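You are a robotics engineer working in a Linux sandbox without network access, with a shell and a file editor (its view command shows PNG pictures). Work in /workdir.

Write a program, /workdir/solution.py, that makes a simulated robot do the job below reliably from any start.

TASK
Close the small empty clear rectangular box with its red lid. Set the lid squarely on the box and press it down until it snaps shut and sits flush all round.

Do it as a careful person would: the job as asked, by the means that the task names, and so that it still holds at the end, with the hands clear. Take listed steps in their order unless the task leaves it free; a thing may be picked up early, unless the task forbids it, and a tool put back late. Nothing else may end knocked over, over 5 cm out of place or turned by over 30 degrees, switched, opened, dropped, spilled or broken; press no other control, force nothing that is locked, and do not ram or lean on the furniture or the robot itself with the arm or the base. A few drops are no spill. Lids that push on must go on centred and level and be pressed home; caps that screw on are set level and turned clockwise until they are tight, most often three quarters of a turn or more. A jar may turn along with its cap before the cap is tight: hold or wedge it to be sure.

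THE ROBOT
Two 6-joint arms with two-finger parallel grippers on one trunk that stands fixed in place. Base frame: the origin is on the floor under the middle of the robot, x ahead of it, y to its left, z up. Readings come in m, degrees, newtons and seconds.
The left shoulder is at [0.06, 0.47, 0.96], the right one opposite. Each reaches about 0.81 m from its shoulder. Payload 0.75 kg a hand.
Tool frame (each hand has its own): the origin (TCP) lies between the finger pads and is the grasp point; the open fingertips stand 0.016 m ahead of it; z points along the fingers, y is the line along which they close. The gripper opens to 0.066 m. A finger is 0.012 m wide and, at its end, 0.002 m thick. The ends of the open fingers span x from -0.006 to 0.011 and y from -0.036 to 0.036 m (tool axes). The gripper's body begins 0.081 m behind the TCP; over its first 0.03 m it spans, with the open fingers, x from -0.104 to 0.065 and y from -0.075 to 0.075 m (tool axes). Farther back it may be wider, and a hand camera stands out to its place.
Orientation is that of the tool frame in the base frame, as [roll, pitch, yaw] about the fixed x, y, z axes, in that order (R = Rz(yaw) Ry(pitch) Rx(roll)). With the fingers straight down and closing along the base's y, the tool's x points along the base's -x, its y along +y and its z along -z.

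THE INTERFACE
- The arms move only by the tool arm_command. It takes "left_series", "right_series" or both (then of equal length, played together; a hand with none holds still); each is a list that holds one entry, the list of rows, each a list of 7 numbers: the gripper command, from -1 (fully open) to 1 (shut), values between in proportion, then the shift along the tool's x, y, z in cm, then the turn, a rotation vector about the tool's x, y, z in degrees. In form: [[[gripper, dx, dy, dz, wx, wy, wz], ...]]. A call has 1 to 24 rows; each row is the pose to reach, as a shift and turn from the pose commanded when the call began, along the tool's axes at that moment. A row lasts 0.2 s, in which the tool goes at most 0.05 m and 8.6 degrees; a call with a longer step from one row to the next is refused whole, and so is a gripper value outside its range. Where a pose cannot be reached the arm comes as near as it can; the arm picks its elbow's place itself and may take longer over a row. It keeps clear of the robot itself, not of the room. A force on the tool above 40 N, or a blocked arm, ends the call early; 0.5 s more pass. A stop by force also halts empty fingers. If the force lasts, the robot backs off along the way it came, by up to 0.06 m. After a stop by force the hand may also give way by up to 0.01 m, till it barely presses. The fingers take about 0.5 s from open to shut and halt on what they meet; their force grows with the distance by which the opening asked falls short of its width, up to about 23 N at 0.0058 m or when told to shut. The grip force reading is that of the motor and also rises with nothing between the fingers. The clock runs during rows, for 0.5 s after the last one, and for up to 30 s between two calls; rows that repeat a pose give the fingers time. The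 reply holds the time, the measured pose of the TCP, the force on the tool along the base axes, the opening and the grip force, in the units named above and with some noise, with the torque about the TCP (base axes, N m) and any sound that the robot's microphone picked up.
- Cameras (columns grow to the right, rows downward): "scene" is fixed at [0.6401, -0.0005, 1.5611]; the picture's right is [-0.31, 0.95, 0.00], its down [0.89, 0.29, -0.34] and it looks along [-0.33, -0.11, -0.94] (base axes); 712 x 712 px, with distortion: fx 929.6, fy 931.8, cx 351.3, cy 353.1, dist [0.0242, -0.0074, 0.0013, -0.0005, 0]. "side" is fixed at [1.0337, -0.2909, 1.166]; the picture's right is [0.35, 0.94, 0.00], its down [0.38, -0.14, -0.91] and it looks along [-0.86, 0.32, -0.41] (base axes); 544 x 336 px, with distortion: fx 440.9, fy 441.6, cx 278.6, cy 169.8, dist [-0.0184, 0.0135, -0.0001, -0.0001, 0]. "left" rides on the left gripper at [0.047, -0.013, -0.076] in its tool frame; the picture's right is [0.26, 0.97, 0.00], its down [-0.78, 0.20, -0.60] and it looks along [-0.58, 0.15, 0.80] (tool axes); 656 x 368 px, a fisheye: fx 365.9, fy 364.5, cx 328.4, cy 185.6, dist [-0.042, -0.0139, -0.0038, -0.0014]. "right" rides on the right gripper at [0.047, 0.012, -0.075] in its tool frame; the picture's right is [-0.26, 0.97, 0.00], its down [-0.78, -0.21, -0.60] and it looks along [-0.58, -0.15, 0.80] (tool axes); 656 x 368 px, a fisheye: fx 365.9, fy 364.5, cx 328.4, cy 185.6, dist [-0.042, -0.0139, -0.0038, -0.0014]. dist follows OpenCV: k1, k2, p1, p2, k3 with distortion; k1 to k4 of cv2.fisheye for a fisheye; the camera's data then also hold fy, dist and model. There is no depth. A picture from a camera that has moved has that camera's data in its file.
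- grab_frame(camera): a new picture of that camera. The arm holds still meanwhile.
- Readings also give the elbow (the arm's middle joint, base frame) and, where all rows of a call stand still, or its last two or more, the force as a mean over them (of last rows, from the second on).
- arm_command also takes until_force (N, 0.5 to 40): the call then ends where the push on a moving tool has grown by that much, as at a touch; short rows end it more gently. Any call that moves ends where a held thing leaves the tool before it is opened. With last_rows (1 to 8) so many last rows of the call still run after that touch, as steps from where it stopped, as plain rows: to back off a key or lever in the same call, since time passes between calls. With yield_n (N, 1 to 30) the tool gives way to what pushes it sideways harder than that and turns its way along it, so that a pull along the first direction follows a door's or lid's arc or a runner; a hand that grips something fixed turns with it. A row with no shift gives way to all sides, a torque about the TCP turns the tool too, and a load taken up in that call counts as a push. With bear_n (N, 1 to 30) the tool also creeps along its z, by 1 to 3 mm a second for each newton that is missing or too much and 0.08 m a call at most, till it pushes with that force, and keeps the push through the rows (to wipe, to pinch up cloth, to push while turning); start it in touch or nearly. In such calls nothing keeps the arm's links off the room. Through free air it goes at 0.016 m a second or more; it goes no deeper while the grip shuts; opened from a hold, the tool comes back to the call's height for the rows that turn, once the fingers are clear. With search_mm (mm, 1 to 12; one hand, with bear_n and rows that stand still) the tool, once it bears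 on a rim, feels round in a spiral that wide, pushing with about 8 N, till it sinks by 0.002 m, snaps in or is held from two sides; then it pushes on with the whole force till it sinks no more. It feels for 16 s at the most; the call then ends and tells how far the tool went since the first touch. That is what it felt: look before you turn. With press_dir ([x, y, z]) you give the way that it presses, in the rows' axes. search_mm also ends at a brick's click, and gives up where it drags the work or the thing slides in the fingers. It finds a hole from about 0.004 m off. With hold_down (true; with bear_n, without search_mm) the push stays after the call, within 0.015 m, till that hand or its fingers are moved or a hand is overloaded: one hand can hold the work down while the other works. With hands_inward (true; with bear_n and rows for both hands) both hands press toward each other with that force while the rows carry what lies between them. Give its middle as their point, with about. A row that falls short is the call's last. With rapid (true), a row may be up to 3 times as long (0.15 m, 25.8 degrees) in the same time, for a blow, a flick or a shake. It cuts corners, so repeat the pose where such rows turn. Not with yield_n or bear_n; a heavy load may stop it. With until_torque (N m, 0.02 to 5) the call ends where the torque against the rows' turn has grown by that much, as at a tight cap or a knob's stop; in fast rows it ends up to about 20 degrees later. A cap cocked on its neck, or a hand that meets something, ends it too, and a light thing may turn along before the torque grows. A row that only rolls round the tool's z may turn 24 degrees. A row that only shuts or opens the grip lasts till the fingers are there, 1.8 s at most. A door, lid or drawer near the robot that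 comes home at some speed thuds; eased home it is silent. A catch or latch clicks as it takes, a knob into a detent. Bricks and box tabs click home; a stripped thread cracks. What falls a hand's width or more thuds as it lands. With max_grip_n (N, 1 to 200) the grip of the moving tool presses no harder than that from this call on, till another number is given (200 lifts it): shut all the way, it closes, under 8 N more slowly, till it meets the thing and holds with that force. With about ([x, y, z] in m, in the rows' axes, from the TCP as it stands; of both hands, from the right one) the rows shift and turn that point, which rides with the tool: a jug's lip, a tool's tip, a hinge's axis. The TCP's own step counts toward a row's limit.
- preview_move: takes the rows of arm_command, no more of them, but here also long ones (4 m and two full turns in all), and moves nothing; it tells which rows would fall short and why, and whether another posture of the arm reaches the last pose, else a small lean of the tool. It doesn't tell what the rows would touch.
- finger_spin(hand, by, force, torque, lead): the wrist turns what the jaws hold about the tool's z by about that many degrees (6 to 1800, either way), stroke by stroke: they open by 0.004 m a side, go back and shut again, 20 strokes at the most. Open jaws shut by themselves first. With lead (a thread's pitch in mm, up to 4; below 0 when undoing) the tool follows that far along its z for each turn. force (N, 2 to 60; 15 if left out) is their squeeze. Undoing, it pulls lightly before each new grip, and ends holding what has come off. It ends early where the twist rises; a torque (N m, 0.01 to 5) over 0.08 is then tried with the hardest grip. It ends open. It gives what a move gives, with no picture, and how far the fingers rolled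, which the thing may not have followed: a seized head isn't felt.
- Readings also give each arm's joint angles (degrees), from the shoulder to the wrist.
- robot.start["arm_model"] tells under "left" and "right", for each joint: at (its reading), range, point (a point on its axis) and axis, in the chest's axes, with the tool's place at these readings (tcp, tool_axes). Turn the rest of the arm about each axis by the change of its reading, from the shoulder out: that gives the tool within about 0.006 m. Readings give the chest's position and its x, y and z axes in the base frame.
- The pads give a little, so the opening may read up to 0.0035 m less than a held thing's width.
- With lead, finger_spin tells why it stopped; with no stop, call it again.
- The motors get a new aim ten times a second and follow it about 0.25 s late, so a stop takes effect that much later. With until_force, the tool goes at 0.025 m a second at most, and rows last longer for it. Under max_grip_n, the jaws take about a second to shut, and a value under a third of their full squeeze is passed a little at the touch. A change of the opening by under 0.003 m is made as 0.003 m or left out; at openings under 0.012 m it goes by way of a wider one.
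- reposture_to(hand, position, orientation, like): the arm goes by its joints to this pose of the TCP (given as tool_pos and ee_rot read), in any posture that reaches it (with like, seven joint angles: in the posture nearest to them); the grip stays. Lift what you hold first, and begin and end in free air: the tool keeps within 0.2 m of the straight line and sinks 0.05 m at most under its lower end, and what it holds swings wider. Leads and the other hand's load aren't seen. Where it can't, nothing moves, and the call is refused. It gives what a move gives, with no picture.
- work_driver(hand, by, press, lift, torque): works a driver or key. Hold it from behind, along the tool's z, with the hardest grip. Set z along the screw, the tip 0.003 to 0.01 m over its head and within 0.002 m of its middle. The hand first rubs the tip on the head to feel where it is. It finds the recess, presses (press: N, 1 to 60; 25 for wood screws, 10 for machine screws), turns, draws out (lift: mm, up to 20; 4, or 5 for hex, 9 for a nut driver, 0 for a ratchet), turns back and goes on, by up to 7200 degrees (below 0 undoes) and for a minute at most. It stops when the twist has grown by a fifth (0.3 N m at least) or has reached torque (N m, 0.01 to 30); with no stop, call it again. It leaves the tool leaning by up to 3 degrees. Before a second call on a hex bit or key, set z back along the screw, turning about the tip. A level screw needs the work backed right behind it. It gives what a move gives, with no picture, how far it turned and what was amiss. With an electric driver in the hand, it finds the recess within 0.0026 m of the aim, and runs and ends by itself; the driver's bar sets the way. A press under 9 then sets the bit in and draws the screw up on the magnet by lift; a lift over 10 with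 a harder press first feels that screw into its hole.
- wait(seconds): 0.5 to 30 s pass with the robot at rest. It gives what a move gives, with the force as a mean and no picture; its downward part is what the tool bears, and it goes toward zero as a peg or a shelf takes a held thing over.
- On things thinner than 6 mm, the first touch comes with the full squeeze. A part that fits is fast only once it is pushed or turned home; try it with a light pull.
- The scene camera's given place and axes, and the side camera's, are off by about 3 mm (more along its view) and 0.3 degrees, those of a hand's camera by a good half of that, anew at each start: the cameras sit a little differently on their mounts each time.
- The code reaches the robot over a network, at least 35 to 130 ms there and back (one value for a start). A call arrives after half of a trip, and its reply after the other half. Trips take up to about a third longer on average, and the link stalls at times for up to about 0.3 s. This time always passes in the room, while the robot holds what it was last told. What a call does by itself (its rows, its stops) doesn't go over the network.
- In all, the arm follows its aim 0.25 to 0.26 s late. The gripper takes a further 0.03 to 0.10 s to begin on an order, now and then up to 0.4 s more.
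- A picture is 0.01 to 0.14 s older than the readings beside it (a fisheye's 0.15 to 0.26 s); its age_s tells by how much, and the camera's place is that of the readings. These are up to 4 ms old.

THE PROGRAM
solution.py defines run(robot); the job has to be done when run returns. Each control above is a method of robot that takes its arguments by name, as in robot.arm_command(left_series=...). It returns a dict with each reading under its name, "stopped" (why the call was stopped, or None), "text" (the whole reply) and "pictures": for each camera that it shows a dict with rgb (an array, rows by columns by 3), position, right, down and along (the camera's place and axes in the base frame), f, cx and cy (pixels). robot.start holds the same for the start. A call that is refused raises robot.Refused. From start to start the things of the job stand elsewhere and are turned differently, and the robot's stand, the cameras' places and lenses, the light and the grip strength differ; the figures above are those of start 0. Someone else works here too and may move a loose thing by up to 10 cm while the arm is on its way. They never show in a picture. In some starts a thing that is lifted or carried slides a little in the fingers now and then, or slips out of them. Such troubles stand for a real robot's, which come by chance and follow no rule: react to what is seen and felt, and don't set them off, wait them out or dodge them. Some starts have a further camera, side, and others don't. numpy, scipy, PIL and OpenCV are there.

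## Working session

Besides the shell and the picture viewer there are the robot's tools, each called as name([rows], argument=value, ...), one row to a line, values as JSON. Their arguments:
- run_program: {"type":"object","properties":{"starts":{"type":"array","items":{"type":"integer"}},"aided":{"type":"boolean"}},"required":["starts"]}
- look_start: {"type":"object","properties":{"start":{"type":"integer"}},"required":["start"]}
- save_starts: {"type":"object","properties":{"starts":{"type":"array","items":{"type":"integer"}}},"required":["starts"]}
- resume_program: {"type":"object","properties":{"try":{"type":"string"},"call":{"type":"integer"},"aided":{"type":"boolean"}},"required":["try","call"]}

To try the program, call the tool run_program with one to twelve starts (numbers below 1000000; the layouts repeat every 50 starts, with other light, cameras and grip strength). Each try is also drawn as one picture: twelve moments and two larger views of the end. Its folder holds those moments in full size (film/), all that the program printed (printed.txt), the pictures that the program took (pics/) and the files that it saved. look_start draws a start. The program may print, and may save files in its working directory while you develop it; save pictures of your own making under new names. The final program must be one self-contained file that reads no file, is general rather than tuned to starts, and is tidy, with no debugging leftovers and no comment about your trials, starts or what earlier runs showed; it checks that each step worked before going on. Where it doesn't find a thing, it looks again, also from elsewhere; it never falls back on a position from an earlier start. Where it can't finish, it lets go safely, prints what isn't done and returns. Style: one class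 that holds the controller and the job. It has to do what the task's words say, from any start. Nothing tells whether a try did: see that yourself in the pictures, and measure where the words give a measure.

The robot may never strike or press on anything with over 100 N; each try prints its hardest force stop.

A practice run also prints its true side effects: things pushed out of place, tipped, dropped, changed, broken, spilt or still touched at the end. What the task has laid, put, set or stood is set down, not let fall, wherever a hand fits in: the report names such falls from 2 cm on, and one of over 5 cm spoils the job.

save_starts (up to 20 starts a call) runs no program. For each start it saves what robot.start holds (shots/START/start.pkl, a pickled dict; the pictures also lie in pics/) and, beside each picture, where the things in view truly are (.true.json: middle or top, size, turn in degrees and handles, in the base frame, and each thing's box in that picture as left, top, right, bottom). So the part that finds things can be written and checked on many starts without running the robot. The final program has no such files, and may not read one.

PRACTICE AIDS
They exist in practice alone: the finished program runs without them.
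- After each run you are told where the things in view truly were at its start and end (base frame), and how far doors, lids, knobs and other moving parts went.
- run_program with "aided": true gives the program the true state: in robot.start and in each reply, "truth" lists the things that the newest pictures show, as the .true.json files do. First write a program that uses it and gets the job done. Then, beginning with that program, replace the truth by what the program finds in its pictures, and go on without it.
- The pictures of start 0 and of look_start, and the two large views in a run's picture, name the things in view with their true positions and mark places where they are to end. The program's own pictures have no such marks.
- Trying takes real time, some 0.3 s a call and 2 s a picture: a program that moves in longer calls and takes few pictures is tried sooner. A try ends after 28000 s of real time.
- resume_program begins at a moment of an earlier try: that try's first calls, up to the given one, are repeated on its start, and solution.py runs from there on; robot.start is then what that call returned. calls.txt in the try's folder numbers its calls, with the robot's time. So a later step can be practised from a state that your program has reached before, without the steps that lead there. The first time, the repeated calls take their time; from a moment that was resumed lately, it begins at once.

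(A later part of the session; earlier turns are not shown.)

```bash
cd /workdir && cat dev.py edlib.py stub.py show.sh part.sh rim.py ob.py t26.py t23.py; ls runs
```

```text
from core import *
import core, pickle, time, traceback
np.set_printoptions(precision=4,suppress=True,linewidth=200)
r1=lambda a:np.round(a,1)
def desc(T): return f"{np.round(T[:3,3],4)} rpy {r1(Rotation.from_matrix(T[:3,:3]).as_euler('xyz',degrees=True))}"
class Proxy:
    def __init__(s,robot): s._r=robot; s.n=0; s.truth=robot.start.get('truth')
    def __getattr__(s,k):
        a=getattr(s._r,k)
        if not callable(a) or k=='Refused': return a
        def f(**kw):
            s.n+=1; r=a(**kw)
            if r.get('truth'): s.truth=r['truth']
            for l in r['text'].split('\n'):
                if k=='arm_command' and not l.startswith(('stops so far','time_s','left_','right_','chest','left joints','right joints')) and l.strip(): print('   !!',s.n,l)
            return r
        return f
class Dev(BoxCloser):
    def __init__(s,robot): s.rec=[]; s.boxfits=[]; super().__init__(Proxy(robot))
    def tr(s):
        o=''
        for t in s.robot.truth or []:
            if t['name'] in ('lid','sample box'): o+=f" {t['name'][-3:]} {t['centre']} {t['yaw']} t{t['tilt']}"
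        return o
    def look(s,cam):
        s.cam=cam; v=super().look(cam); v.name=cam; v.n=s.robot.n
        s.rec.append(dict(n=v.n,cam=cam,pose=v.pose,box=s.box,lid=s.lid,truth=s.robot.truth,held={a.name:s.tool(a)@a.held for a in s.arms if a.held is not None},stage=[f.name for f in traceback.extract_stack()[-4:-1]]))
        pickle.dump(s.rec,open('rec.pkl','wb')); return v
    def fit_lid(s,view,guesses,*a,**k):
        f=super().fit_lid(view,guesses,*a,**k)
        print(f'  [{view.n}] lid {view.name} share {f.share:.2f}',desc(f.pose),'d',r1(between(guesses[0],f.pose)),s.tr()); return f
    def find_box(s,view):
        b=super().find_box(view); print('  box',None if b is None else desc(b)); return b
    def follow(s,arm,postures,learn=False):
        try: super().follow(arm,postures,learn)
        finally:
            e=between(s.forward(arm,postures[-1])[0],s.read_pose(arm))
            print(f'    {s.robot.n} {arm.name[0]} err',r1(e),'q',np.round(s.joints(arm)),'F',s.reading[arm.name+'_wrist_force'],'gap',s.reading[arm.name+'_finger_gap'],'lag',np.round(arm.lag[:,:3].T.ravel(),2),s.tr() if not learn else '')
    def plan_pick(s):
        t=time.time(); r=super().plan_pick(); print('  plan',round(r[0],1),*((r[1].name,desc(r[2]),r[3]) if r[1] else ()),round(time.time()-t,1),'s'); return r
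    def fit(s,view,guess,outline,edges,*a):
        f=super().fit(view,guess,outline,edges,*a)
        if edges==s.bead_edges and s.cam!='scene': s.boxfits.append(f)
        return f
    def sight_box(s,arm,seat,wide=False):
        s.boxfits=[]; r=super().sight_box(arm,seat,wide); s.rec[-1].update(seat=seat,tool=s.tool(arm),lidheld=s.tool(arm)@arm.held,wide=wide); pickle.dump(s.rec,open('rec.pkl','wb'))
        if s.boxfits:
            f=max(s.boxfits,key=lambda f:f.share); rel=inv(f.pose)@s.tool(arm)@arm.held
            t={t['name']:t for t in s.robot.truth or []}; tr=''
            if 'lid' in t and 'sample box' in t:
                R=levelled(f.pose,0)[:3,:3]; tr=f"true {r1(1000*R.T@(np.array(t['lid']['centre'])-t['sample box']['centre']-[0,0,0.0305]))} yaw {(t['lid']['yaw']-t['sample box']['yaw']+90)%180-90} tilt {t['lid']['tilt']}"
            print('  BOXFIT',arm.name,'wide' if wide else 'near',f'share {f.share:.2f} d',r1(between(seat,f.pose)),'rel',r1(between(np.eye(4),rel)),tr)
        return r
    def sight_held(s,arm):
        try: return super().sight_held(arm)
        finally:
            g=inv(arm.held); print('  held: tip front',r1(1000*apply(g,s.TIP_FRONT)),'rot',r1(between(s.DOWN,g)[3:]),'gap',s.reading[arm.name+'_finger_gap'])
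for name in ('survey','pick','take','carry','hand_over','let_go','put','press','recover','set_down','find_box_again','deliver','pull_box','take_aside'):
    if hasattr(BoxCloser,name):
        def w(name):
            def f(s,*a,**k):
                print('==',name,'call',s.robot.n,'t',s.reading['time_s'],*[x.name if isinstance(x,SimpleNamespace) else desc(x) if isinstance(x,np.ndarray) and x.shape==(4,4) else x for x in a]); return getattr(BoxCloser,name)(s,*a,**k)
            return f
        setattr(Dev,name,w(name))
s=open('core.py').read()
def rep(a,b):
    global s
    assert s.count(a)==1,(s.count(a),a); s=s.replace(a,b)
def block(start,end,new):
    global s
    i=s.index(start); j=s.index(end,i); s=s[:i]+new+s[j:]
def save(): open('core.py','w').write(s)
import sys; sys.path.insert(0,'/workdir')
from dev import *
def run(robot):
    try: Dev(robot).run()
    except Exception as e: print('CRASH',traceback.format_exc())
    print('\n'*3000)
#!/bin/bash
# brief log of runs
for r in "$@"; do echo "#### $r"; grep -E '^==|BOXFIT|Trouble|CRASH|Error|!!|The box|Not done|The lid|plan ' $r/printed.txt | grep -vE '^== (deliver|carry|let_go|pick)' | cut -c1-200; done
#!/bin/bash
grep -v '^$' $1/printed.txt | sed -e 's/lag \[[^]]*\]//' -e 's/gap 0.0[0-9]* //' | awk -v a="$2" -v b="$3" '$0~a{p=1} p{print} $0~b{if(p)exit}' | cut -c1-${4:-220}
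from core import *
import pickle,json,glob,os
from PIL import Image
np.set_printoptions(precision=2,suppress=True,linewidth=200)
def load(f):
    p=json.load(open(f[:-4]+'.json')); p['rgb']=np.array(Image.open(f).convert('RGB')); return p
def recs(run):
    rec=pickle.load(open(run+'/rec.pkl','rb')); fs=sorted(f for f in glob.glob(run+'/pics/*.png') if not os.path.basename(f).startswith('000'))
    assert len(fs)==len(rec),(len(fs),len(rec))
    for r,f in zip(rec,fs): r['file']=f
    return rec
def view_of(r):
    v=BoxCloser.make_view(load(r['file'])); v.pose=r['pose']; return v
def blank():
    b=BoxCloser.__new__(BoxCloser); b.lid_parts=b.make_lid(); return b
if __name__=='__main__':
    b=blank(); rec=recs('runs/013_start3'); o=[]
    for r in rec:
        if r['n'] in (43,48,51):
            v=view_of(r); box=r['box']
            if r['n']==43: box=raised(box,-0.022)@pose((0,0,0))
            def outline(eye):
                P,out=ring(*b.RIM,0.0045,0.002); N=unit(np.cross(np.cross([0,0,1],out),P-eye)); outline.N=N; return P,N
            def edges(view,read,offsets,scale):
                half=(2.5+2.5*abs(outline.N[:,2]))[:,None]*scale[:,None]
                ims=[(read(view.blue,offsets+s*(half-1.5)),read(view.blue,offsets+s*(half+1.5))) for s in (1,-1)]
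                falls=[a-c for a,c in ims]
                off,best=b.peak(np.sqrt(np.prod(np.clip(falls,0,0.3)+0.01,0)),offsets)
                return off,best>0.03
            f=b.fit(v,box,outline,edges,(30,20,12,8,5,3),(10,3))
            print(r['n'],between(box,f.pose),f.share)
            im=cv2.resize(np.clip(v.rgb[0:170,170:490,::-1],0,255).astype(np.uint8),None,fx=3,fy=3,interpolation=cv2.INTER_CUBIC)
            P,N=outline(apply(inv(f.pose),v.pose[:3,3]))
            for s in (1,-1):
                for p in b.project(v,apply(f.pose,P+s*N*(0.0025+0.0025*abs(N[:,2:])))):
                    cv2.circle(im,tuple(np.round((p-[170,0]+0.5)*3-0.5).astype(int)),1,(0,0,255),-1)
            o.append(im)
    cv2.imwrite('v/a.png',np.vstack(o))
"""refit box+lid on hand pictures and overlay: ob.py run n1 n2 ..."""
from rim import *
import sys
class B(BoxCloser):
    def __init__(s,r):
        s.lid_parts=s.make_lid(); s.r=r; s.v=view_of(r); s.arm=SimpleNamespace(name=r['cam'],held=inv(r['tool'])@r['held'][r['cam']]); s.fits=[]
    def tool(s,arm): return s.r['tool']
    def look(s,c): return s.v
    def holds_tab(s,a): return True
    def fit(s,view,guess,outline,edges,*a):
        f=super().fit(view,guess,outline,edges,*a); f.outline=outline; f.box=edges==s.bead_edges; s.fits.append(f); return f
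def truth_rel(r,R):
    t={t['name']:t for t in r['truth'] or []}
    if 'lid' in t and 'sample box' in t:
        return np.r_[1000*pose(turn=(0,0,np.degrees(np.arctan2(R[1,0],R[0,0]))))[:3,:3].T@(np.array(t['lid']['centre'])-t['sample box']['centre']-[0,0,0.0305]),t['lid']['tilt'],(t['lid']['yaw']-t['sample box']['yaw']+90)%180-90]
if __name__=='__main__':
    rec=recs(sys.argv[1]); ns=[int(x) for x in sys.argv[2:]]; o=[]
    for r in rec:
        if r['n'] in ns:
            b=B(r); v=b.v; seen=b.sight_box(b.arm,r['seat'],r['wide']); lid=r['tool']@b.arm.held
            f=max([f for f in b.fits if f.box],key=lambda f:f.share); seen=f.pose
            print(r['n'],'lidshare',[round(float(f.share),2) for f in b.fits if not f.box],'box',round(f.share,2),between(np.eye(4),inv(seen)@lid),truth_rel(r,seen))
            K=2.4; x0,x1,y0,y1=160,490,0,330
            im=cv2.resize(np.clip(v.rgb[y0:y1,x0:x1,::-1],0,255).astype(np.uint8),None,fx=K,fy=K,interpolation=cv2.INTER_CUBIC)
            dot=lambda px,c:[cv2.circle(im,tuple(np.round((p-[x0,y0]+0.5)*K-0.5).astype(int)),1,c,-1) for p in px]
            dot(b.project(v,apply(lid,b.lid_outline(apply(inv(lid),v.pose[:3,3]))[0])),(0,255,0))
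            P,N=b.box_outline(apply(inv(seen),v.pose[:3,3]))
            for s in (1,-1): dot(b.project(v,apply(seen,P+s*N*np.interp(abs(N[:,2:]),(0,1),b.BEAD))),(255,0,0))
            cv2.putText(im,str(r['n']),(5,20),0,0.7,(0,255,255),2); o.append(im)
    while len(o)%2: o.append(0*o[0])
    cv2.imwrite('v/a.png',np.vstack([np.hstack(o[i:i+2]) for i in range(0,len(o),2)]))
from rim import *
import ob
def true_pose(r,name,z,near):
    t={t['name']:t for t in r['truth'] or []}
    if name not in t: return None
    t=t[name]
    if t['tilt']>0 or (name=='lid' and abs(t['centre'][2]-0.738)>0.001): return None
    c=[pose((*t['centre'][:2],z),(0,0,t['yaw']+k)) for k in (0,180)]
    return min(c,key=lambda T:norm(between(T,near)[3:]))
for run in sorted(glob.glob('runs/016*')+glob.glob('runs/020*')+glob.glob('runs/02[1-9]*')):
    try: rec=recs(run)
    except Exception as e: continue
    d=pickle.load(open(f"shots/{int(run.split('start')[1])%50}/start.pkl",'rb'))
    class R: start=d
    b=BoxCloser(R); obs=[]
    for r in rec:
        if r['cam'] not in('left','right'): continue
        arm=[a for a in b.arms if a.name==r['cam']][0]; nominal=inv(b.read_pose(arm))@b.make_view(d['pictures'][arm.name]).pose
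        raw=b.make_view(load(r['file'])); read=raw.pose@inv(nominal); v=view_of(r)
        if 'sight_lid' in r['stage'] and 'take' in r['stage']:
            ls=[r['lid'],r['lid']@b.ABOUT_FACE]; l=min(ls,key=lambda l:norm(between(l@b.grasp(20),read)[3:]))
            T=true_pose(r,'lid',0.73,l)
            if T is None: continue
            f=b.fit_lid(v,[l])
            if f.share<0.8: continue
            kind='lid'
        elif 'seat' in r and not r['wide']:
            T=true_pose(r,'sample box',0.772,r['seat'])
            if T is None: continue
            bb=ob.B(r); s=bb.sight_box(bb.arm,r['seat'],True)
            if s is None: continue
            f=SimpleNamespace(pose=s); kind='box'
        else: continue
        true=T@inv(f.pose)@v.pose@inv(nominal); q=b.inverse(arm,read)
        if q is None: continue
        obs.append((kind,arm,q,read,true))
    print(run)
    last={}
    for kind,arm,q,read,true in obs:
        if kind=='lid': last[arm.name]=(q,read,true); continue
        if arm.name not in last: print('  ',arm.name,np.round(q),'raw',np.round(between(read,true),1)); continue
        q0,r0,t0=last[arm.name]; J=b.forward(arm,q0)[1]; e=between(r0,t0)
        W=np.diag([1/4,1/4,1/4,1/0.7,1/0.7,1/0.7])**2; P=np.diag(np.array([1,1,1.5,2.5,2.5,2.5])**-2.)
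        dq=np.linalg.solve(J.T@W@J+P,J.T@W@e); rest=between(b.forward(arm,q0+dq)[0],t0)
        pj=moved(b.forward(arm,q+dq)[0],rest)
        print('  ',arm.name,np.round(q0),np.round(q),'e0',np.round(e,1),'\n      raw',np.round(between(read,true),1),'tool',np.round(between(read@inv(r0)@t0,true),1),'joint',np.round(between(pj,true),1),'world',np.round(between(moved(read,e),true),1))
from dev import *; from t5 import things
class R:
    Refused=Exception
    def __init__(s,d): s.start=d
for s in range(30):
    d=pickle.load(open(f'shots/{s}/start.pkl','rb')); b=BoxCloser(R(d)); th=things(s)
    L=pose([*th['lid']['centre'][:2],0.73],[0,0,th['lid']['yaw']]); B=pose([*th['sample box']['centre'][:2],0.772],[0,0,th['sample box']['yaw']])
    b.table=0.72; b.lid,b.box=L,B
    t0=time.time(); C,arm,l,pitch=b.plan_pick(); t0=time.time()-t0
    if arm is None: print(s,'none',round(t0,1)); continue
    c,g,tk,p2=b.plan(arm,b.grasp(pitch),l)
    hd=lambda T:round(np.degrees(np.arctan2(T[1,0],T[0,0])))
    print(s,'lid',L[:2,3],hd(l),'box',B[:2,3],hd(B),'C',round(C,1),f'{t0:.1f}s',arm.name,pitch,round(c,1),'->',hd(g),tk and (tk.name,p2,np.round(g[:2,3],2)),'side' in d['pictures'])
003_start2
004_start2
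005_start2
006_start2
007_start2
008_start2
009_start2
010_start2
011_start0
012_start12
012_start3
013_start3
014_start2
015_start3
016_start12
016_start2
016_start5
016_start7
017_start7
018_start11
018_start2
019_start13
019_start4
020_start0
020_start14
020_start2
020_start3
020_start7
020_start9
```

View /workdir/start0/pics/000_scene.png

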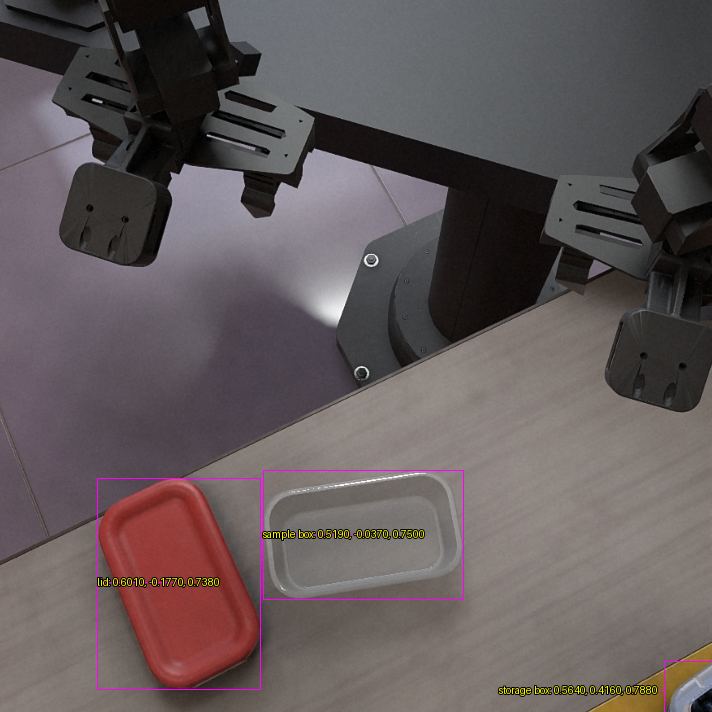

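```bash
cd /workdir && python3 t23.py; cat t25.py t12.py t5.py; ./show.sh runs/020_start0 runs/020_start7
```

```text
0 lid [ 0.601 -0.177] 45 box [ 0.519 -0.037] -63 C 7.3 3.1s right 22 7.3 -> 100 ('left', 26, array([ 0.53, -0.05])) True
1 lid [ 0.53  -0.177] 45 box [ 0.439 -0.046] 126 C 1.3 0.0s right 22 1.3 -> 126 None True
2 lid [ 0.46  -0.177] 45 box [0.453 0.059] -142 C 1.2 0.2s right 18 0.3 -> 38 None True
3 lid [ 0.53  -0.177] 45 box [0.397 0.04 ] -22 C 3.3 1.2s right 22 3.3 -> 100 ('left', 22, array([ 0.45, -0.05])) True
4 lid [ 0.53  -0.177] 45 box [0.434 0.05 ] 34 C 0.3 0.0s right 22 0.2 -> 34 None True
5 lid [ 0.495 -0.141] 45 box [ 0.396 -0.027] -31 C 2.1 0.6s right 18 1.6 -> -31 None True
6 lid [ 0.53  -0.177] 45 box [0.438 0.038] 132 C 4.4 1.9s right 22 4.3 -> 80 ('left', 18, array([0.45, 0.02])) True
7 lid [ 0.35 -0.1 ] 180 box [0.346 0.11 ] -106 C 7.0 0.3s right 10 2.5 -> 74 None True
8 lid [ 0.53  -0.177] 45 box [0.395 0.025] -36 C 3.3 1.2s right 22 3.3 -> 100 ('left', 22, array([ 0.45, -0.06])) True
9 lid [ 0.495 -0.141] 45 box [0.367 0.142] 69 C 0.5 0.0s right 18 0.0 -> 69 None True
10 lid [ 0.495 -0.141] 45 box [0.346 0.156] -89 C 0.7 0.0s right 22 0.4 -> 91 None True
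11 lid [ 0.53  -0.106] 45 box [0.355 0.127] -87 C 0.1 0.0s right 22 0.1 -> 93 None True
12 lid [ 0.53  -0.106] 45 box [0.371 0.052] -78 C 0.2 0.0s right 22 0.1 -> 102 None True
13 lid [ 0.53  -0.106] 45 box [0.395 0.043] -139 C 0.0 0.0s right 22 0.0 -> 41 None True
14 none 1.9
15 lid [ 0.53  -0.177] 45 box [0.419 0.07 ] 152 C 3.5 1.3s right 22 3.4 -> 60 ('left', 22, array([0.43, 0.05])) True
16 lid [ 0.53  -0.177] 45 box [ 0.485 -0.038] 59 C 0.0 0.0s right 22 0.0 -> 59 None True
17 lid [ 0.53  -0.177] 45 box [0.37  0.093] 126 C 6.5 2.9s right 22 6.5 -> 80 ('left', 14, array([ 0.43, -0.01])) True
18 lid [ 0.495 -0.141] 45 box [0.397 0.093] 150 C 3.9 1.5s right 18 3.4 -> 120 ('left', 22, array([ 0.47, -0.07])) True
19 lid [ 0.566 -0.141] 45 box [0.465 0.116] 150 C 4.3 1.6s right 22 4.3 -> 80 ('left', 18, array([0.48, 0.09])) True
20 lid [ 0.53  -0.177] 45 box [0.39  0.107] 179 C 3.8 1.8s right 22 3.8 -> 100 ('left', 22, array([ 0.45, -0.01])) True
21 lid [ 0.53  -0.177] 45 box [ 0.386 -0.031] -58 C 0.3 0.0s right 22 0.3 -> 122 None True
22 lid [ 0.53  -0.106] 45 box [0.415 0.105] 164 C 3.6 1.4s right 22 3.6 -> 100 ('left', 22, array([0.46, 0.02])) True
23 lid [ 0.53  -0.177] 45 box [0.525 0.013] 43 C 0.0 0.0s right 22 0.0 -> 43 None True
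24 lid [ 0.566 -0.141] 45 box [0.416 0.078] 58 C 0.0 0.0s right 22 0.0 -> 58 None True
25 lid [ 0.35 -0.1 ] 180 box [0.354 0.097] 35 C 7.4 0.3s right 10 2.9 -> 35 None True
26 lid [ 0.566 -0.141] 45 box [0.396 0.051] -170 C 0.1 0.0s right 22 0.1 -> 10 None True
27 lid [ 0.53  -0.106] 45 box [0.359 0.059] -51 C 1.7 0.0s right 22 1.7 -> 129 None True
28 lid [ 0.53  -0.106] 45 box [0.418 0.185] -42 C 7.3 3.0s right 22 7.3 -> 80 ('left', 10, array([0.46, 0.07])) True
29 lid [ 0.53  -0.177] 45 box [0.366 0.083] -72 C 0.2 0.0s right 22 0.2 -> 108 None True
from dev import *; from t5 import things
import sys
class R:
    Refused=Exception
    def __init__(s,d): s.start=d
s=int(sys.argv[1])
d=pickle.load(open(f'shots/{s}/start.pkl','rb')); b=BoxCloser(R(d)); th=things(s)
L=pose([*th['lid']['centre'][:2],0.73],[0,0,th['lid']['yaw']]); B=pose([*th['sample box']['centre'][:2],0.772],[0,0,th['sample box']['yaw']])
b.table=0.72; b.lid,b.box=L,B
hd=lambda T:round(np.degrees(np.arctan2(T[1,0],T[0,0])))
for arm in b.arms:
  for nm,T in (('lid',L),('box',B@b.hover(-0.008,0.007))):
    for f in (np.eye(4),b.ABOUT_FACE):
      for p in (10,16,22,30):
        X=(L@f if nm=='lid' else B@f@b.hover(-0.008,0.007)); t=X@b.grasp(p); q=b.inverse(arm,t)
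        w=norm(apply(t@inv(arm.home),arm.points[4])-arm.points[1])
        print(arm.name,nm,hd(X),p,None if q is None else np.round(q),'wrist',round(w,3),'lens',np.round(apply(t,b.LENS),3),round(b.strain(arm,[t]),1))
print(b.arms[0].points,b.arms[0].home)
from dev import *; from t5 import things
class R:
    Refused=Exception
    def __init__(s,d): s.start=d
for s in range(30):
    d=pickle.load(open(f'shots/{s}/start.pkl','rb')); b=BoxCloser(R(d)); th=things(s)
    v=b.make_view(d['pictures']['scene']); t0=time.time(); lid=b.find_lid(v); t1=time.time()
    L=pose([*th['lid']['centre'][:2],0.73],[0,0,th['lid']['yaw']]); B=pose([*th['sample box']['centre'][:2],0.772],[0,0,th['sample box']['yaw']])
    b.table=0.72 if lid is None else lid[2,3]-0.01; box=b.find_box(v)
    b.lid,b.box=L,B; t2=time.time(); arm,l,pitch=b.plan_pick(); t3=time.time(); c,g,tk,p2=b.plan(arm,b.grasp(pitch),l)
    q=b.inverse(arm,l@b.grasp(pitch)); print(s,np.round(q),None if lid is None else r1(between(L,lid)[:3]),None if box is None else r1(between(B,box)[:3]),f'{t1-t0:.1f}s {t3-t2:.1f}s',arm.name,pitch,round(c,1),tk and (tk.name,p2,desc(g)))
from lib import *; import glob
def things(s):
    th={}
    for f in glob.glob(f'shots/{s}/pics/*.true.json'):
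        for t in json.load(open(f))['things']:
            if 'size' in t: th.setdefault(t['name'],t)
    return th
if __name__=='__main__':
  for s in range(30):
    th=things(s); d=pickle.load(open(f'shots/{s}/start.pkl','rb'))
    L=np.r_[th['lid']['centre'][:2],0]; ly=(th['lid']['yaw']+180+90)%180-90; B=np.r_[th['sample box']['centre'][:2],0]; by=th['sample box']['yaw']
    rel=Rz(-ly)@(B-L); out=f"{s:2d} rel {rel[:2]} yaw {(by-ly+90)%180-90:4.0f} "
    for h,sh in (('right',[0.06,-0.47,0]),('left',[0.06,0.47,0])):
        res=[]
        for pitch in (18,28,38,48):
            best=None
            for e in (0,180):
                Q=Rz(by+e); G=Q@rv([0,-pitch,0])@DOWN
                tcp=B+Q@[-0.09,0,0.80]; w=tcp-G[:,2]*0.2
                D=np.linalg.norm(w-sh-[0,0,0.96])
                if best is None or D<best[0]:
                    # body points vs storage box
                    pts=tcp-[0,0,0.02]+np.array([[x,y,z] for x in (0.065,0) for y in (-0.075,0,0.075) for z in (-0.081,-0.11,-0.2)])@G.T
                    pts=pts[pts[:,2]<0.87]; q=(pts-L)@Rz(ly); q=(q-[0.393,0.445,0])@Rz(6); dd=np.linalg.norm(np.maximum(np.abs(q[:,:2])-[0.157,0.143],0),axis=1).min()
                    best=(D,dd,w[0])
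            res.append(f"{best[0]:.3f}"+(f"({best[1]:.2f},{best[2]:.2f})" if h=='left' and pitch in(18,28) else ''))
        out+=h[0]+' '+' '.join(res)+'  '
    print(out)
#### runs/020_start0
== survey call 0 t 0.0
  plan 5.6 right [ 0.5968 -0.1739  0.7229] rpy [ 0.   0.  44.4] 22 3.4 s
== take call 3 t 6.1 right [ 0.5968 -0.1739  0.7229] rpy [ 0.   0.  44.4] 22 0 0.003
== hand_over call 19 t 34.1 right [ 0.5236 -0.0461  0.8349] rpy [  0. -10. 100.] left 26
== take call 28 t 48.2 left [ 0.5231 -0.0469  0.8329] rpy [  0.1   9.8 -80.2] 26 0.001 0.0015
== put call 51 t 85.1 left [ 0.5151 -0.0321  0.7649] rpy [  0.    0.  -63.2]
   !! 52 stopped in row 3 (left hand): the force on the tool passed its limit at 40 N (the readings are from after the stop); the commanded pose is now the measured one
Trouble: the left arm was stopped: stopped in row 3 (left hand): the force on the tool passed its limit at 40 N (the readings are from after the stop); the commanded pose is now the measured one
== recover call 52 t 86.4
== take_aside call 52 t 86.4 left
== set_down call 56 t 93.1 left
== survey call 60 t 104.8
  plan inf 0.0 s
Trouble: no hand can bring the lid to the box
== recover call 61 t 104.8
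== survey call 61 t 104.8
  plan inf 0.0 s
Trouble: no hand can bring the lid to the box
== recover call 62 t 104.8
== survey call 62 t 104.8
  plan inf 0.0 s
Trouble: no hand can bring the lid to the box
== recover call 63 t 104.8
== survey call 63 t 104.8
  plan inf 0.0 s
Trouble: no hand can bring the lid to the box
== recover call 64 t 104.8
== survey call 64 t 104.8
  plan inf 0.0 s
Trouble: no hand can bring the lid to the box
== recover call 65 t 104.8
== survey call 65 t 104.8
  plan inf 0.0 s
Trouble: no hand can bring the lid to the box
== recover call 66 t 104.8
== survey call 66 t 104.8
  plan inf 0.0 s
Trouble: no hand can bring the lid to the box
== recover call 67 t 104.8
== survey call 67 t 104.8
  plan inf 0.0 s
Trouble: no hand can bring the lid to the box
== recover call 68 t 104.8
Not done: the lid has not snapped onto the box.
#### runs/020_start7
== survey call 0 t 0.0
  plan 7.4 right [ 0.3545 -0.1034  0.7281] rpy [  0.    0.  179.9] 10 1.2 s
== take call 3 t 6.1 right [ 0.3545 -0.1034  0.7281] rpy [  0.    0.  179.9] 10 0 0.003
Trouble: the lid is not where it was
== recover call 22 t 40.8
== survey call 24 t 45.4
Trouble: the right arm cannot reach along that way
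== recover call 24 t 45.4
== survey call 24 t 45.4
Trouble: the right arm cannot reach along that way
== recover call 24 t 45.4
== survey call 24 t 45.4
Trouble: the right arm cannot reach along that way
== recover call 24 t 45.4
== survey call 24 t 45.4
Trouble: the right arm cannot reach along that way
== recover call 24 t 45.4
== survey call 24 t 45.4
Trouble: the right arm cannot reach along that way
== recover call 24 t 45.4
== survey call 24 t 45.4
Trouble: the right arm cannot reach along that way
== recover call 24 t 45.4
== survey call 24 t 45.4
Trouble: the right arm cannot reach along that way
== recover call 24 t 45.4
== survey call 24 t 45.4
Trouble: the right arm cannot reach along that way
== recover call 24 t 45.4
Not done: the lid has not snapped onto the box.
```

```bash
cd /workdir && cat > t30.py <<'E'
import re,glob,numpy as np
rows=[]
for f in glob.glob('runs/0[12]*/printed.txt'):
    for l in open(f):
        m=re.match(r'\s+(\d+) ([lr]) err \[([^]]*)\] q \[([^]]*)\] F \[([^]]*)\]',l)
        if m: rows.append([*map(float,m[3].split()),*map(float,m[4].split()),*map(float,m[5].split(','))])
R=np.array(rows); q=R[:,6:12]; F=np.linalg.norm(R[:,12:],axis=1); print(len(R))
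for a,b in ((20,35),(35,40),(40,45),(45,50),(50,55),(55,60),(60,70),(70,90),(90,120),(120,180)):
    k=(q[:,2]>=a)&(q[:,2]<b)
    if k.any(): print('q3',a,b,k.sum(),np.round(np.percentile(F[k],[50,90,100]),1))
for a,b in ((-20,5),(5,10),(10,15),(15,20),(20,30),(30,60),(60,130)):
    k=(q[:,4]>=a)&(q[:,4]<b)
    if k.any(): print('q5',a,b,k.sum(),np.round(np.percentile(F[k],[50,90,100]),1),np.round(np.percentile(np.linalg.norm(R[k,:3],axis=1),[50,90]),1),np.round(np.percentile(np.linalg.norm(R[k,3:6],axis=1),[50,90]),1))
E
python3 t30.py; ./part.sh runs/020_start0 'hand_over' 'set_down' 200
```

```text
1086
q3 20 35 1 [26.1 26.1 26.1]
q3 35 40 7 [33.6 35.6 35.9]
q3 40 45 9 [27.  31.7 34.6]
q3 45 50 5 [12.  28.4 29.1]
q3 50 55 9 [13.2 23.9 27.6]
q3 55 60 43 [22.8 27.9 32.6]
q3 60 70 86 [21.2 26.6 28.9]
q3 70 90 315 [16.5 22.4 34.7]
q3 90 120 547 [13.8 19.5 38.7]
q3 120 180 64 [11.6 16.  23.4]
q5 5 10 26 [13.7 18.3 23.5] [1.1 2.7] [0.3 0.6]
q5 10 15 64 [12.5 17.7 32.9] [1.5 3.1] [0.3 0.6]
q5 15 20 51 [15.7 33.8 38.7] [ 1.5 45.1] [0.4 5.2]
q5 20 30 226 [15.1 23.4 34.8] [ 2.1 22.2] [0.4 2.6]
q5 30 60 460 [14.7 22.6 32.6] [2.2 7.8] [0.4 1. ]
q5 60 130 259 [13.7 26.4 35.9] [2.7 6.4] [0.6 1.5]
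== hand_over call 19 t 34.1 right [ 0.5236 -0.0461  0.8349] rpy [  0. -10. 100.] left 26
== carry call 19 t 34.1 right [ 0.5236 -0.0461  0.8349] rpy [  0. -10. 100.]
    20 r err [ 0.8  0.1  2.6  0.1 -0.1  0.1] q [ 20.  30.  98.  32.  26. -51.] F [16.7, 6.1, -7.7]   box [0.519, -0.037, 0.75] -63.0 t0 lid [0.602, -0.177, 0.853] -134.0 t10
  [21] lid right share 0.65 [ 0.6001 -0.1717  0.8382] rpy [ -0.  -10.4  45.8] d [-0.1  0.1  0.5  0.2 -0.1  0.1]  box [0.519, -0.037, 0.75] -63.0 t0 lid [0.602, -0.177, 0.853] -134.0 t10
  held: tip front [-81.3   0.5  -6. ] rot [ -0.2 -22.1  -1. ] gap 0.0489
    22 r err [ 0.4 -1.6 -1.5 -0.  -0.1  0. ] q [ 21.  37.  85.  37.  44. -76.] F [-15.4, -5.4, 2.8]   box [0.519, -0.037, 0.75] -63.0 t0 lid [0.567, -0.114, 0.847] -107.0 t9
  [23] lid right share 0.50 [ 0.5618 -0.1103  0.8334] rpy [ -0.2 -10.   72.8] d [-0.1  0.3  0.   0.  -0.1 -0.1]  box [0.519, -0.037, 0.75] -63.0 t0 lid [0.567, -0.114, 0.847] -107.0 t9
  [23] lid right share 0.52 [ 0.5619 -0.1103  0.8334] rpy [ -0.2 -10.1  72.8] d [-0.   0.3  0.1  0.1 -0.1 -0.1]  box [0.519, -0.037, 0.75] -63.0 t0 lid [0.567, -0.114, 0.847] -107.0 t9
  held: tip front [-81.6   0.2  -5.9] rot [ -0.1 -22.   -0.9] gap 0.0489
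    24 r err [ 0.6 -1.3 -2.4 -0.4  0.1 -0.4] q [ 25.  52.  56.  33.  67. -86.] F [-14.4, -6.8, 2.1]   box [0.519, -0.037, 0.75] -63.0 t0 lid [0.531, -0.048, 0.844] -80.0 t9
  [25] lid right share 0.65 [ 0.5246 -0.0475  0.8314] rpy [ 0.3 -9.5 99.8] d [-0.3 -0.2 -0.5 -0.2  0.1  0.3]  box [0.519, -0.037, 0.75] -63.0 t0 lid [0.531, -0.047, 0.844] -80.0 t9
  held: tip front [-81.4   0.2  -5.7] rot [ -0.3 -22.2  -1.1] gap 0.0489
  [26] lid scene share 0.86 [ 0.5274 -0.042   0.8349] rpy [-0.8 -9.1 99.8] d [ 2.8  5.5  3.5 -0.2 -1.2 -0.2]  box [0.519, -0.037, 0.75] -63.0 t0 lid [0.531, -0.047, 0.844] -80.0 t9
    27 r err [ 0.4 -0.9 -2.5 -0.5  0.   0.1] q [ 24.  52.  57.  34.  68. -88.] F [20.9, 10.0, -6.4]  
    28 r err [-0.9 -0.9 -1.6 -0.2 -0.1 -0.2] q [ 24.  51.  58.  35.  67. -88.] F [25.5, 12.4, -6.2]  
== take call 28 t 48.2 left [ 0.5231 -0.0469  0.8329] rpy [  0.1   9.8 -80.2] 26 0.001 0.0015
    29 l err [ 1.6 -1.4 -2.9 -0.1 -0.1  0.3] q [ 39.  48.  40.  11.  79. -42.] F [-26.4, 21.2, -7.0]   box [0.519, -0.037, 0.75] -63.0 t0 lid [0.527, -0.053, 0.843] -80.0 t9
    30 l err [-0.8 -0.9 -5.7 -0.   0.5 -0. ] q [ 39.  48.  41.  11.  79. -42.] F [20.2, -17.9, -0.7]   box [0.519, -0.037, 0.75] -63.0 t0 lid [0.528, -0.053, 0.843] -80.0 t9
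  [31] lid left share 0.98 [ 0.5255 -0.0555  0.8371] rpy [ -0.4   8.7 -81.1] d [ 2.5 -8.7  4.2 -1.2  0.3 -0.8]  box [0.519, -0.037, 0.75] -63.0 t0 lid [0.528, -0.053, 0.844] -80.0 t9
    32 l err [ 0.5  0.9 -2.9  0.2  0.4  0.2] q [ 40.  54.  38.  12.  75. -43.] F [-25.3, 22.1, -1.8]  
  [33] lid left share 0.87 [ 0.5224 -0.0475  0.8335] rpy [  0.1   9.8 -80.3] d [-0.7 -0.6  0.6 -0.1 -0.  -0.1]  box [0.519, -0.037, 0.75] -63.0 t0 lid [0.528, -0.053, 0.844] -80.0 t9
    35 l err [ 0.9 -1.3  2.8 -0.3 -0.2 -0.2] q [ 40.  55.  40.  12.  72. -44.] F [7.7, -7.4, 5.5]  
    36 l err [-2.8 -0.7 -6.3  0.2  0.5 -0.2] q [ 40.  55.  41.  12.  72. -44.] F [21.7, -16.6, -0.6]  
    37 l err [-0.4  1.1 -1.7  0.3  0.2  0.1] q [ 40.  55.  41.  12.  72. -44.] F [5.4, -4.6, -5.0]  
    38 l err [ 1.5  0.1 -0.2 -0.2 -0.2  0.1] q [ 40.  55.  41.  12.  72. -44.] F [11.5, -10.0, -2.8]  
  [39] lid left share 0.84 [ 0.5237 -0.0472  0.835 ] rpy [  0.3   9.8 -80.1] d [ 0.6 -0.4  2.1  0.  -0.3  0. ]  box [0.519, -0.037, 0.75] -63.0 t0 lid [0.528, -0.053, 0.846] -80.0 t9
    40 l err [-1.3 -2.1  3.  -0.3  0.  -0. ] q [ 40.  56.  39.  12.  73. -43.] F [-27.0, 23.6, -1.3]  
    41 l err [ 0.2 -1.2 -0.  -0.3 -0.2  0. ] q [ 40.  56.  39.  12.  72. -43.] F [-13.6, 10.0, 1.6]  
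    42 l err [-0.1  0.9 -1.3  0.1  0.2  0. ] q [ 40.  56.  39.  12.  72. -43.] F [-7.7, 6.1, 0.5]  
    43 l err [-0.2  0.1  0.6  0.1  0.1 -0. ] q [ 41.  58.  35.  12.  74. -42.] F [-26.7, 23.2, -1.5]   box [0.519, -0.037, 0.75] -63.0 t0 lid [0.529, -0.053, 0.848] -80.0 t9
    44 l err [ 0.9 -1.   0.6  0.1  0.1  0.1] q [ 41.  59.  33.  12.  75. -42.] F [-19.4, 17.5, 0.6]   box [0.519, -0.037, 0.75] -63.0 t0 lid [0.529, -0.053, 0.848] -80.0 t9
  [46] lid left share 0.73 [ 0.5248 -0.0488  0.833 ] rpy [  0.3   8.7 -80.2] d [ 0.2  0.4  3.1 -1.2 -0.2 -0.1]  box [0.519, -0.037, 0.75] -63.0 t0 lid [0.53, -0.055, 0.847] -80.0 t8
  held: tip front [-79.1  -0.4  -7.7] rot [  0.  -24.8   0.1] gap 0.0489
== let_go call 46 t 74.3 right
    48 r err [ 1.7  2.   1.3  0.2 -0.1 -0.2] q [ 22.  49.  59.  34.  69. -89.] F [23.4, 10.5, -6.3]   box [0.519, -0.037, 0.75] -63.0 t0 lid [0.529, -0.055, 0.846] -80.0 t8
    49 r err [ 0.5  0.1 -0.5  0.2  0.   0.2] q [ 22.  44.  52.  33.  79. -82.] F [0.4, 0.0, -8.7]   box [0.519, -0.037, 0.75] -63.0 t0 lid [0.529, -0.055, 0.846] -80.0 t8
    50 r err [-0.5 -1.2  6.5  0.9 -1.5  0. ] q [  3. -17. 115.   1.  81.   3.] F [13.3, 0.8, 3.8]   box [0.519, -0.037, 0.75] -63.0 t0 lid [0.529, -0.055, 0.846] -80.0 t8
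== deliver call 50 t 85.1 left
  [51] lid left share 0.71 [ 0.5241 -0.0488  0.8322] rpy [  0.2   9.1 -80.3] d [-0.1  0.2  0.2  0.3 -0.   0. ]  box [0.519, -0.037, 0.75] -63.0 t0 lid [0.529, -0.055, 0.846] -80.0 t8
  held: tip front [-78.8  -0.4  -8.3] rot [ -0.1 -25.1   0.1] gap 0.0489
== put call 51 t 85.1 left [ 0.5151 -0.0321  0.7649] rpy [  0.    0.  -63.2]
== carry call 51 t 85.1 left [ 0.5107 -0.0234  0.8356] rpy [ -0.  -10.  -63.2]
   !! 52 stopped in row 3 (left hand): the force on the tool passed its limit at 40 N (the readings are from after the stop); the commanded pose is now the measured one
    52 l err [ 1.5 -2.1 20.9 17.3  2.5 -0.1] q [ 40.  57.  38.  13.  70. -44.] F [-26.4, 22.5, 0.3]   box [0.519, -0.037, 0.75] -63.0 t0 lid [0.53, -0.054, 0.845] -80.0 t7
Trouble: the left arm was stopped: stopped in row 3 (left hand): the force on the tool passed its limit at 40 N (the readings are from after the stop); the commanded pose is now the measured one
== recover call 52 t 86.4
== take_aside call 52 t 86.4 left
== carry call 52 t 86.4 left [ 0.5968 -0.1739  0.8349] rpy [  0. -10.   0.]
    53 l err [-1.1  0.9 -7.7  0.7  0.2 -0. ] q [ 37.  50.  64.  35.  45. -65.] F [23.9, -16.3, -0.5]   box [0.519, -0.037, 0.75] -63.0 t0 lid [0.528, -0.05, 0.842] -80.0 t10
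  [54] lid left share 0.76 [ 0.5236 -0.0474  0.8262] rpy [  0.   -9.3 -80.2] d [-0.3 -0.2  0.1 -0.  -0.1  0.1]  box [0.519, -0.037, 0.75] -63.0 t0 lid [0.528, -0.05, 0.842] -80.0 t10
  held: tip front [-79.    0.2  -8.4] rot [ -0.2 -25.   -0. ] gap 0.0489
    55 l err [-1.1  0.9 -4.9  0.7  0.2 -0.3] q [ 52.  57.  50. -10.  39.  16.] F [-9.2, 12.3, 4.3]   box [0.519, -0.037, 0.75] -63.0 t0 lid [0.567, -0.108, 0.843] -40.0 t10
  [56] lid left share 0.67 [ 0.5598 -0.1097  0.8286] rpy [  0.2  -9.5 -40.7] d [ 0.2  0.7 -0.5 -0.3  0.1 -0.2]  box [0.519, -0.037, 0.75] -63.0 t0 lid [0.567, -0.108, 0.843] -40.0 t10
  held: tip front [-78.6  -0.7  -7.7] rot [  0.1 -24.9   0.1] gap 0.0489
== set_down call 56 t 93.1 left
```

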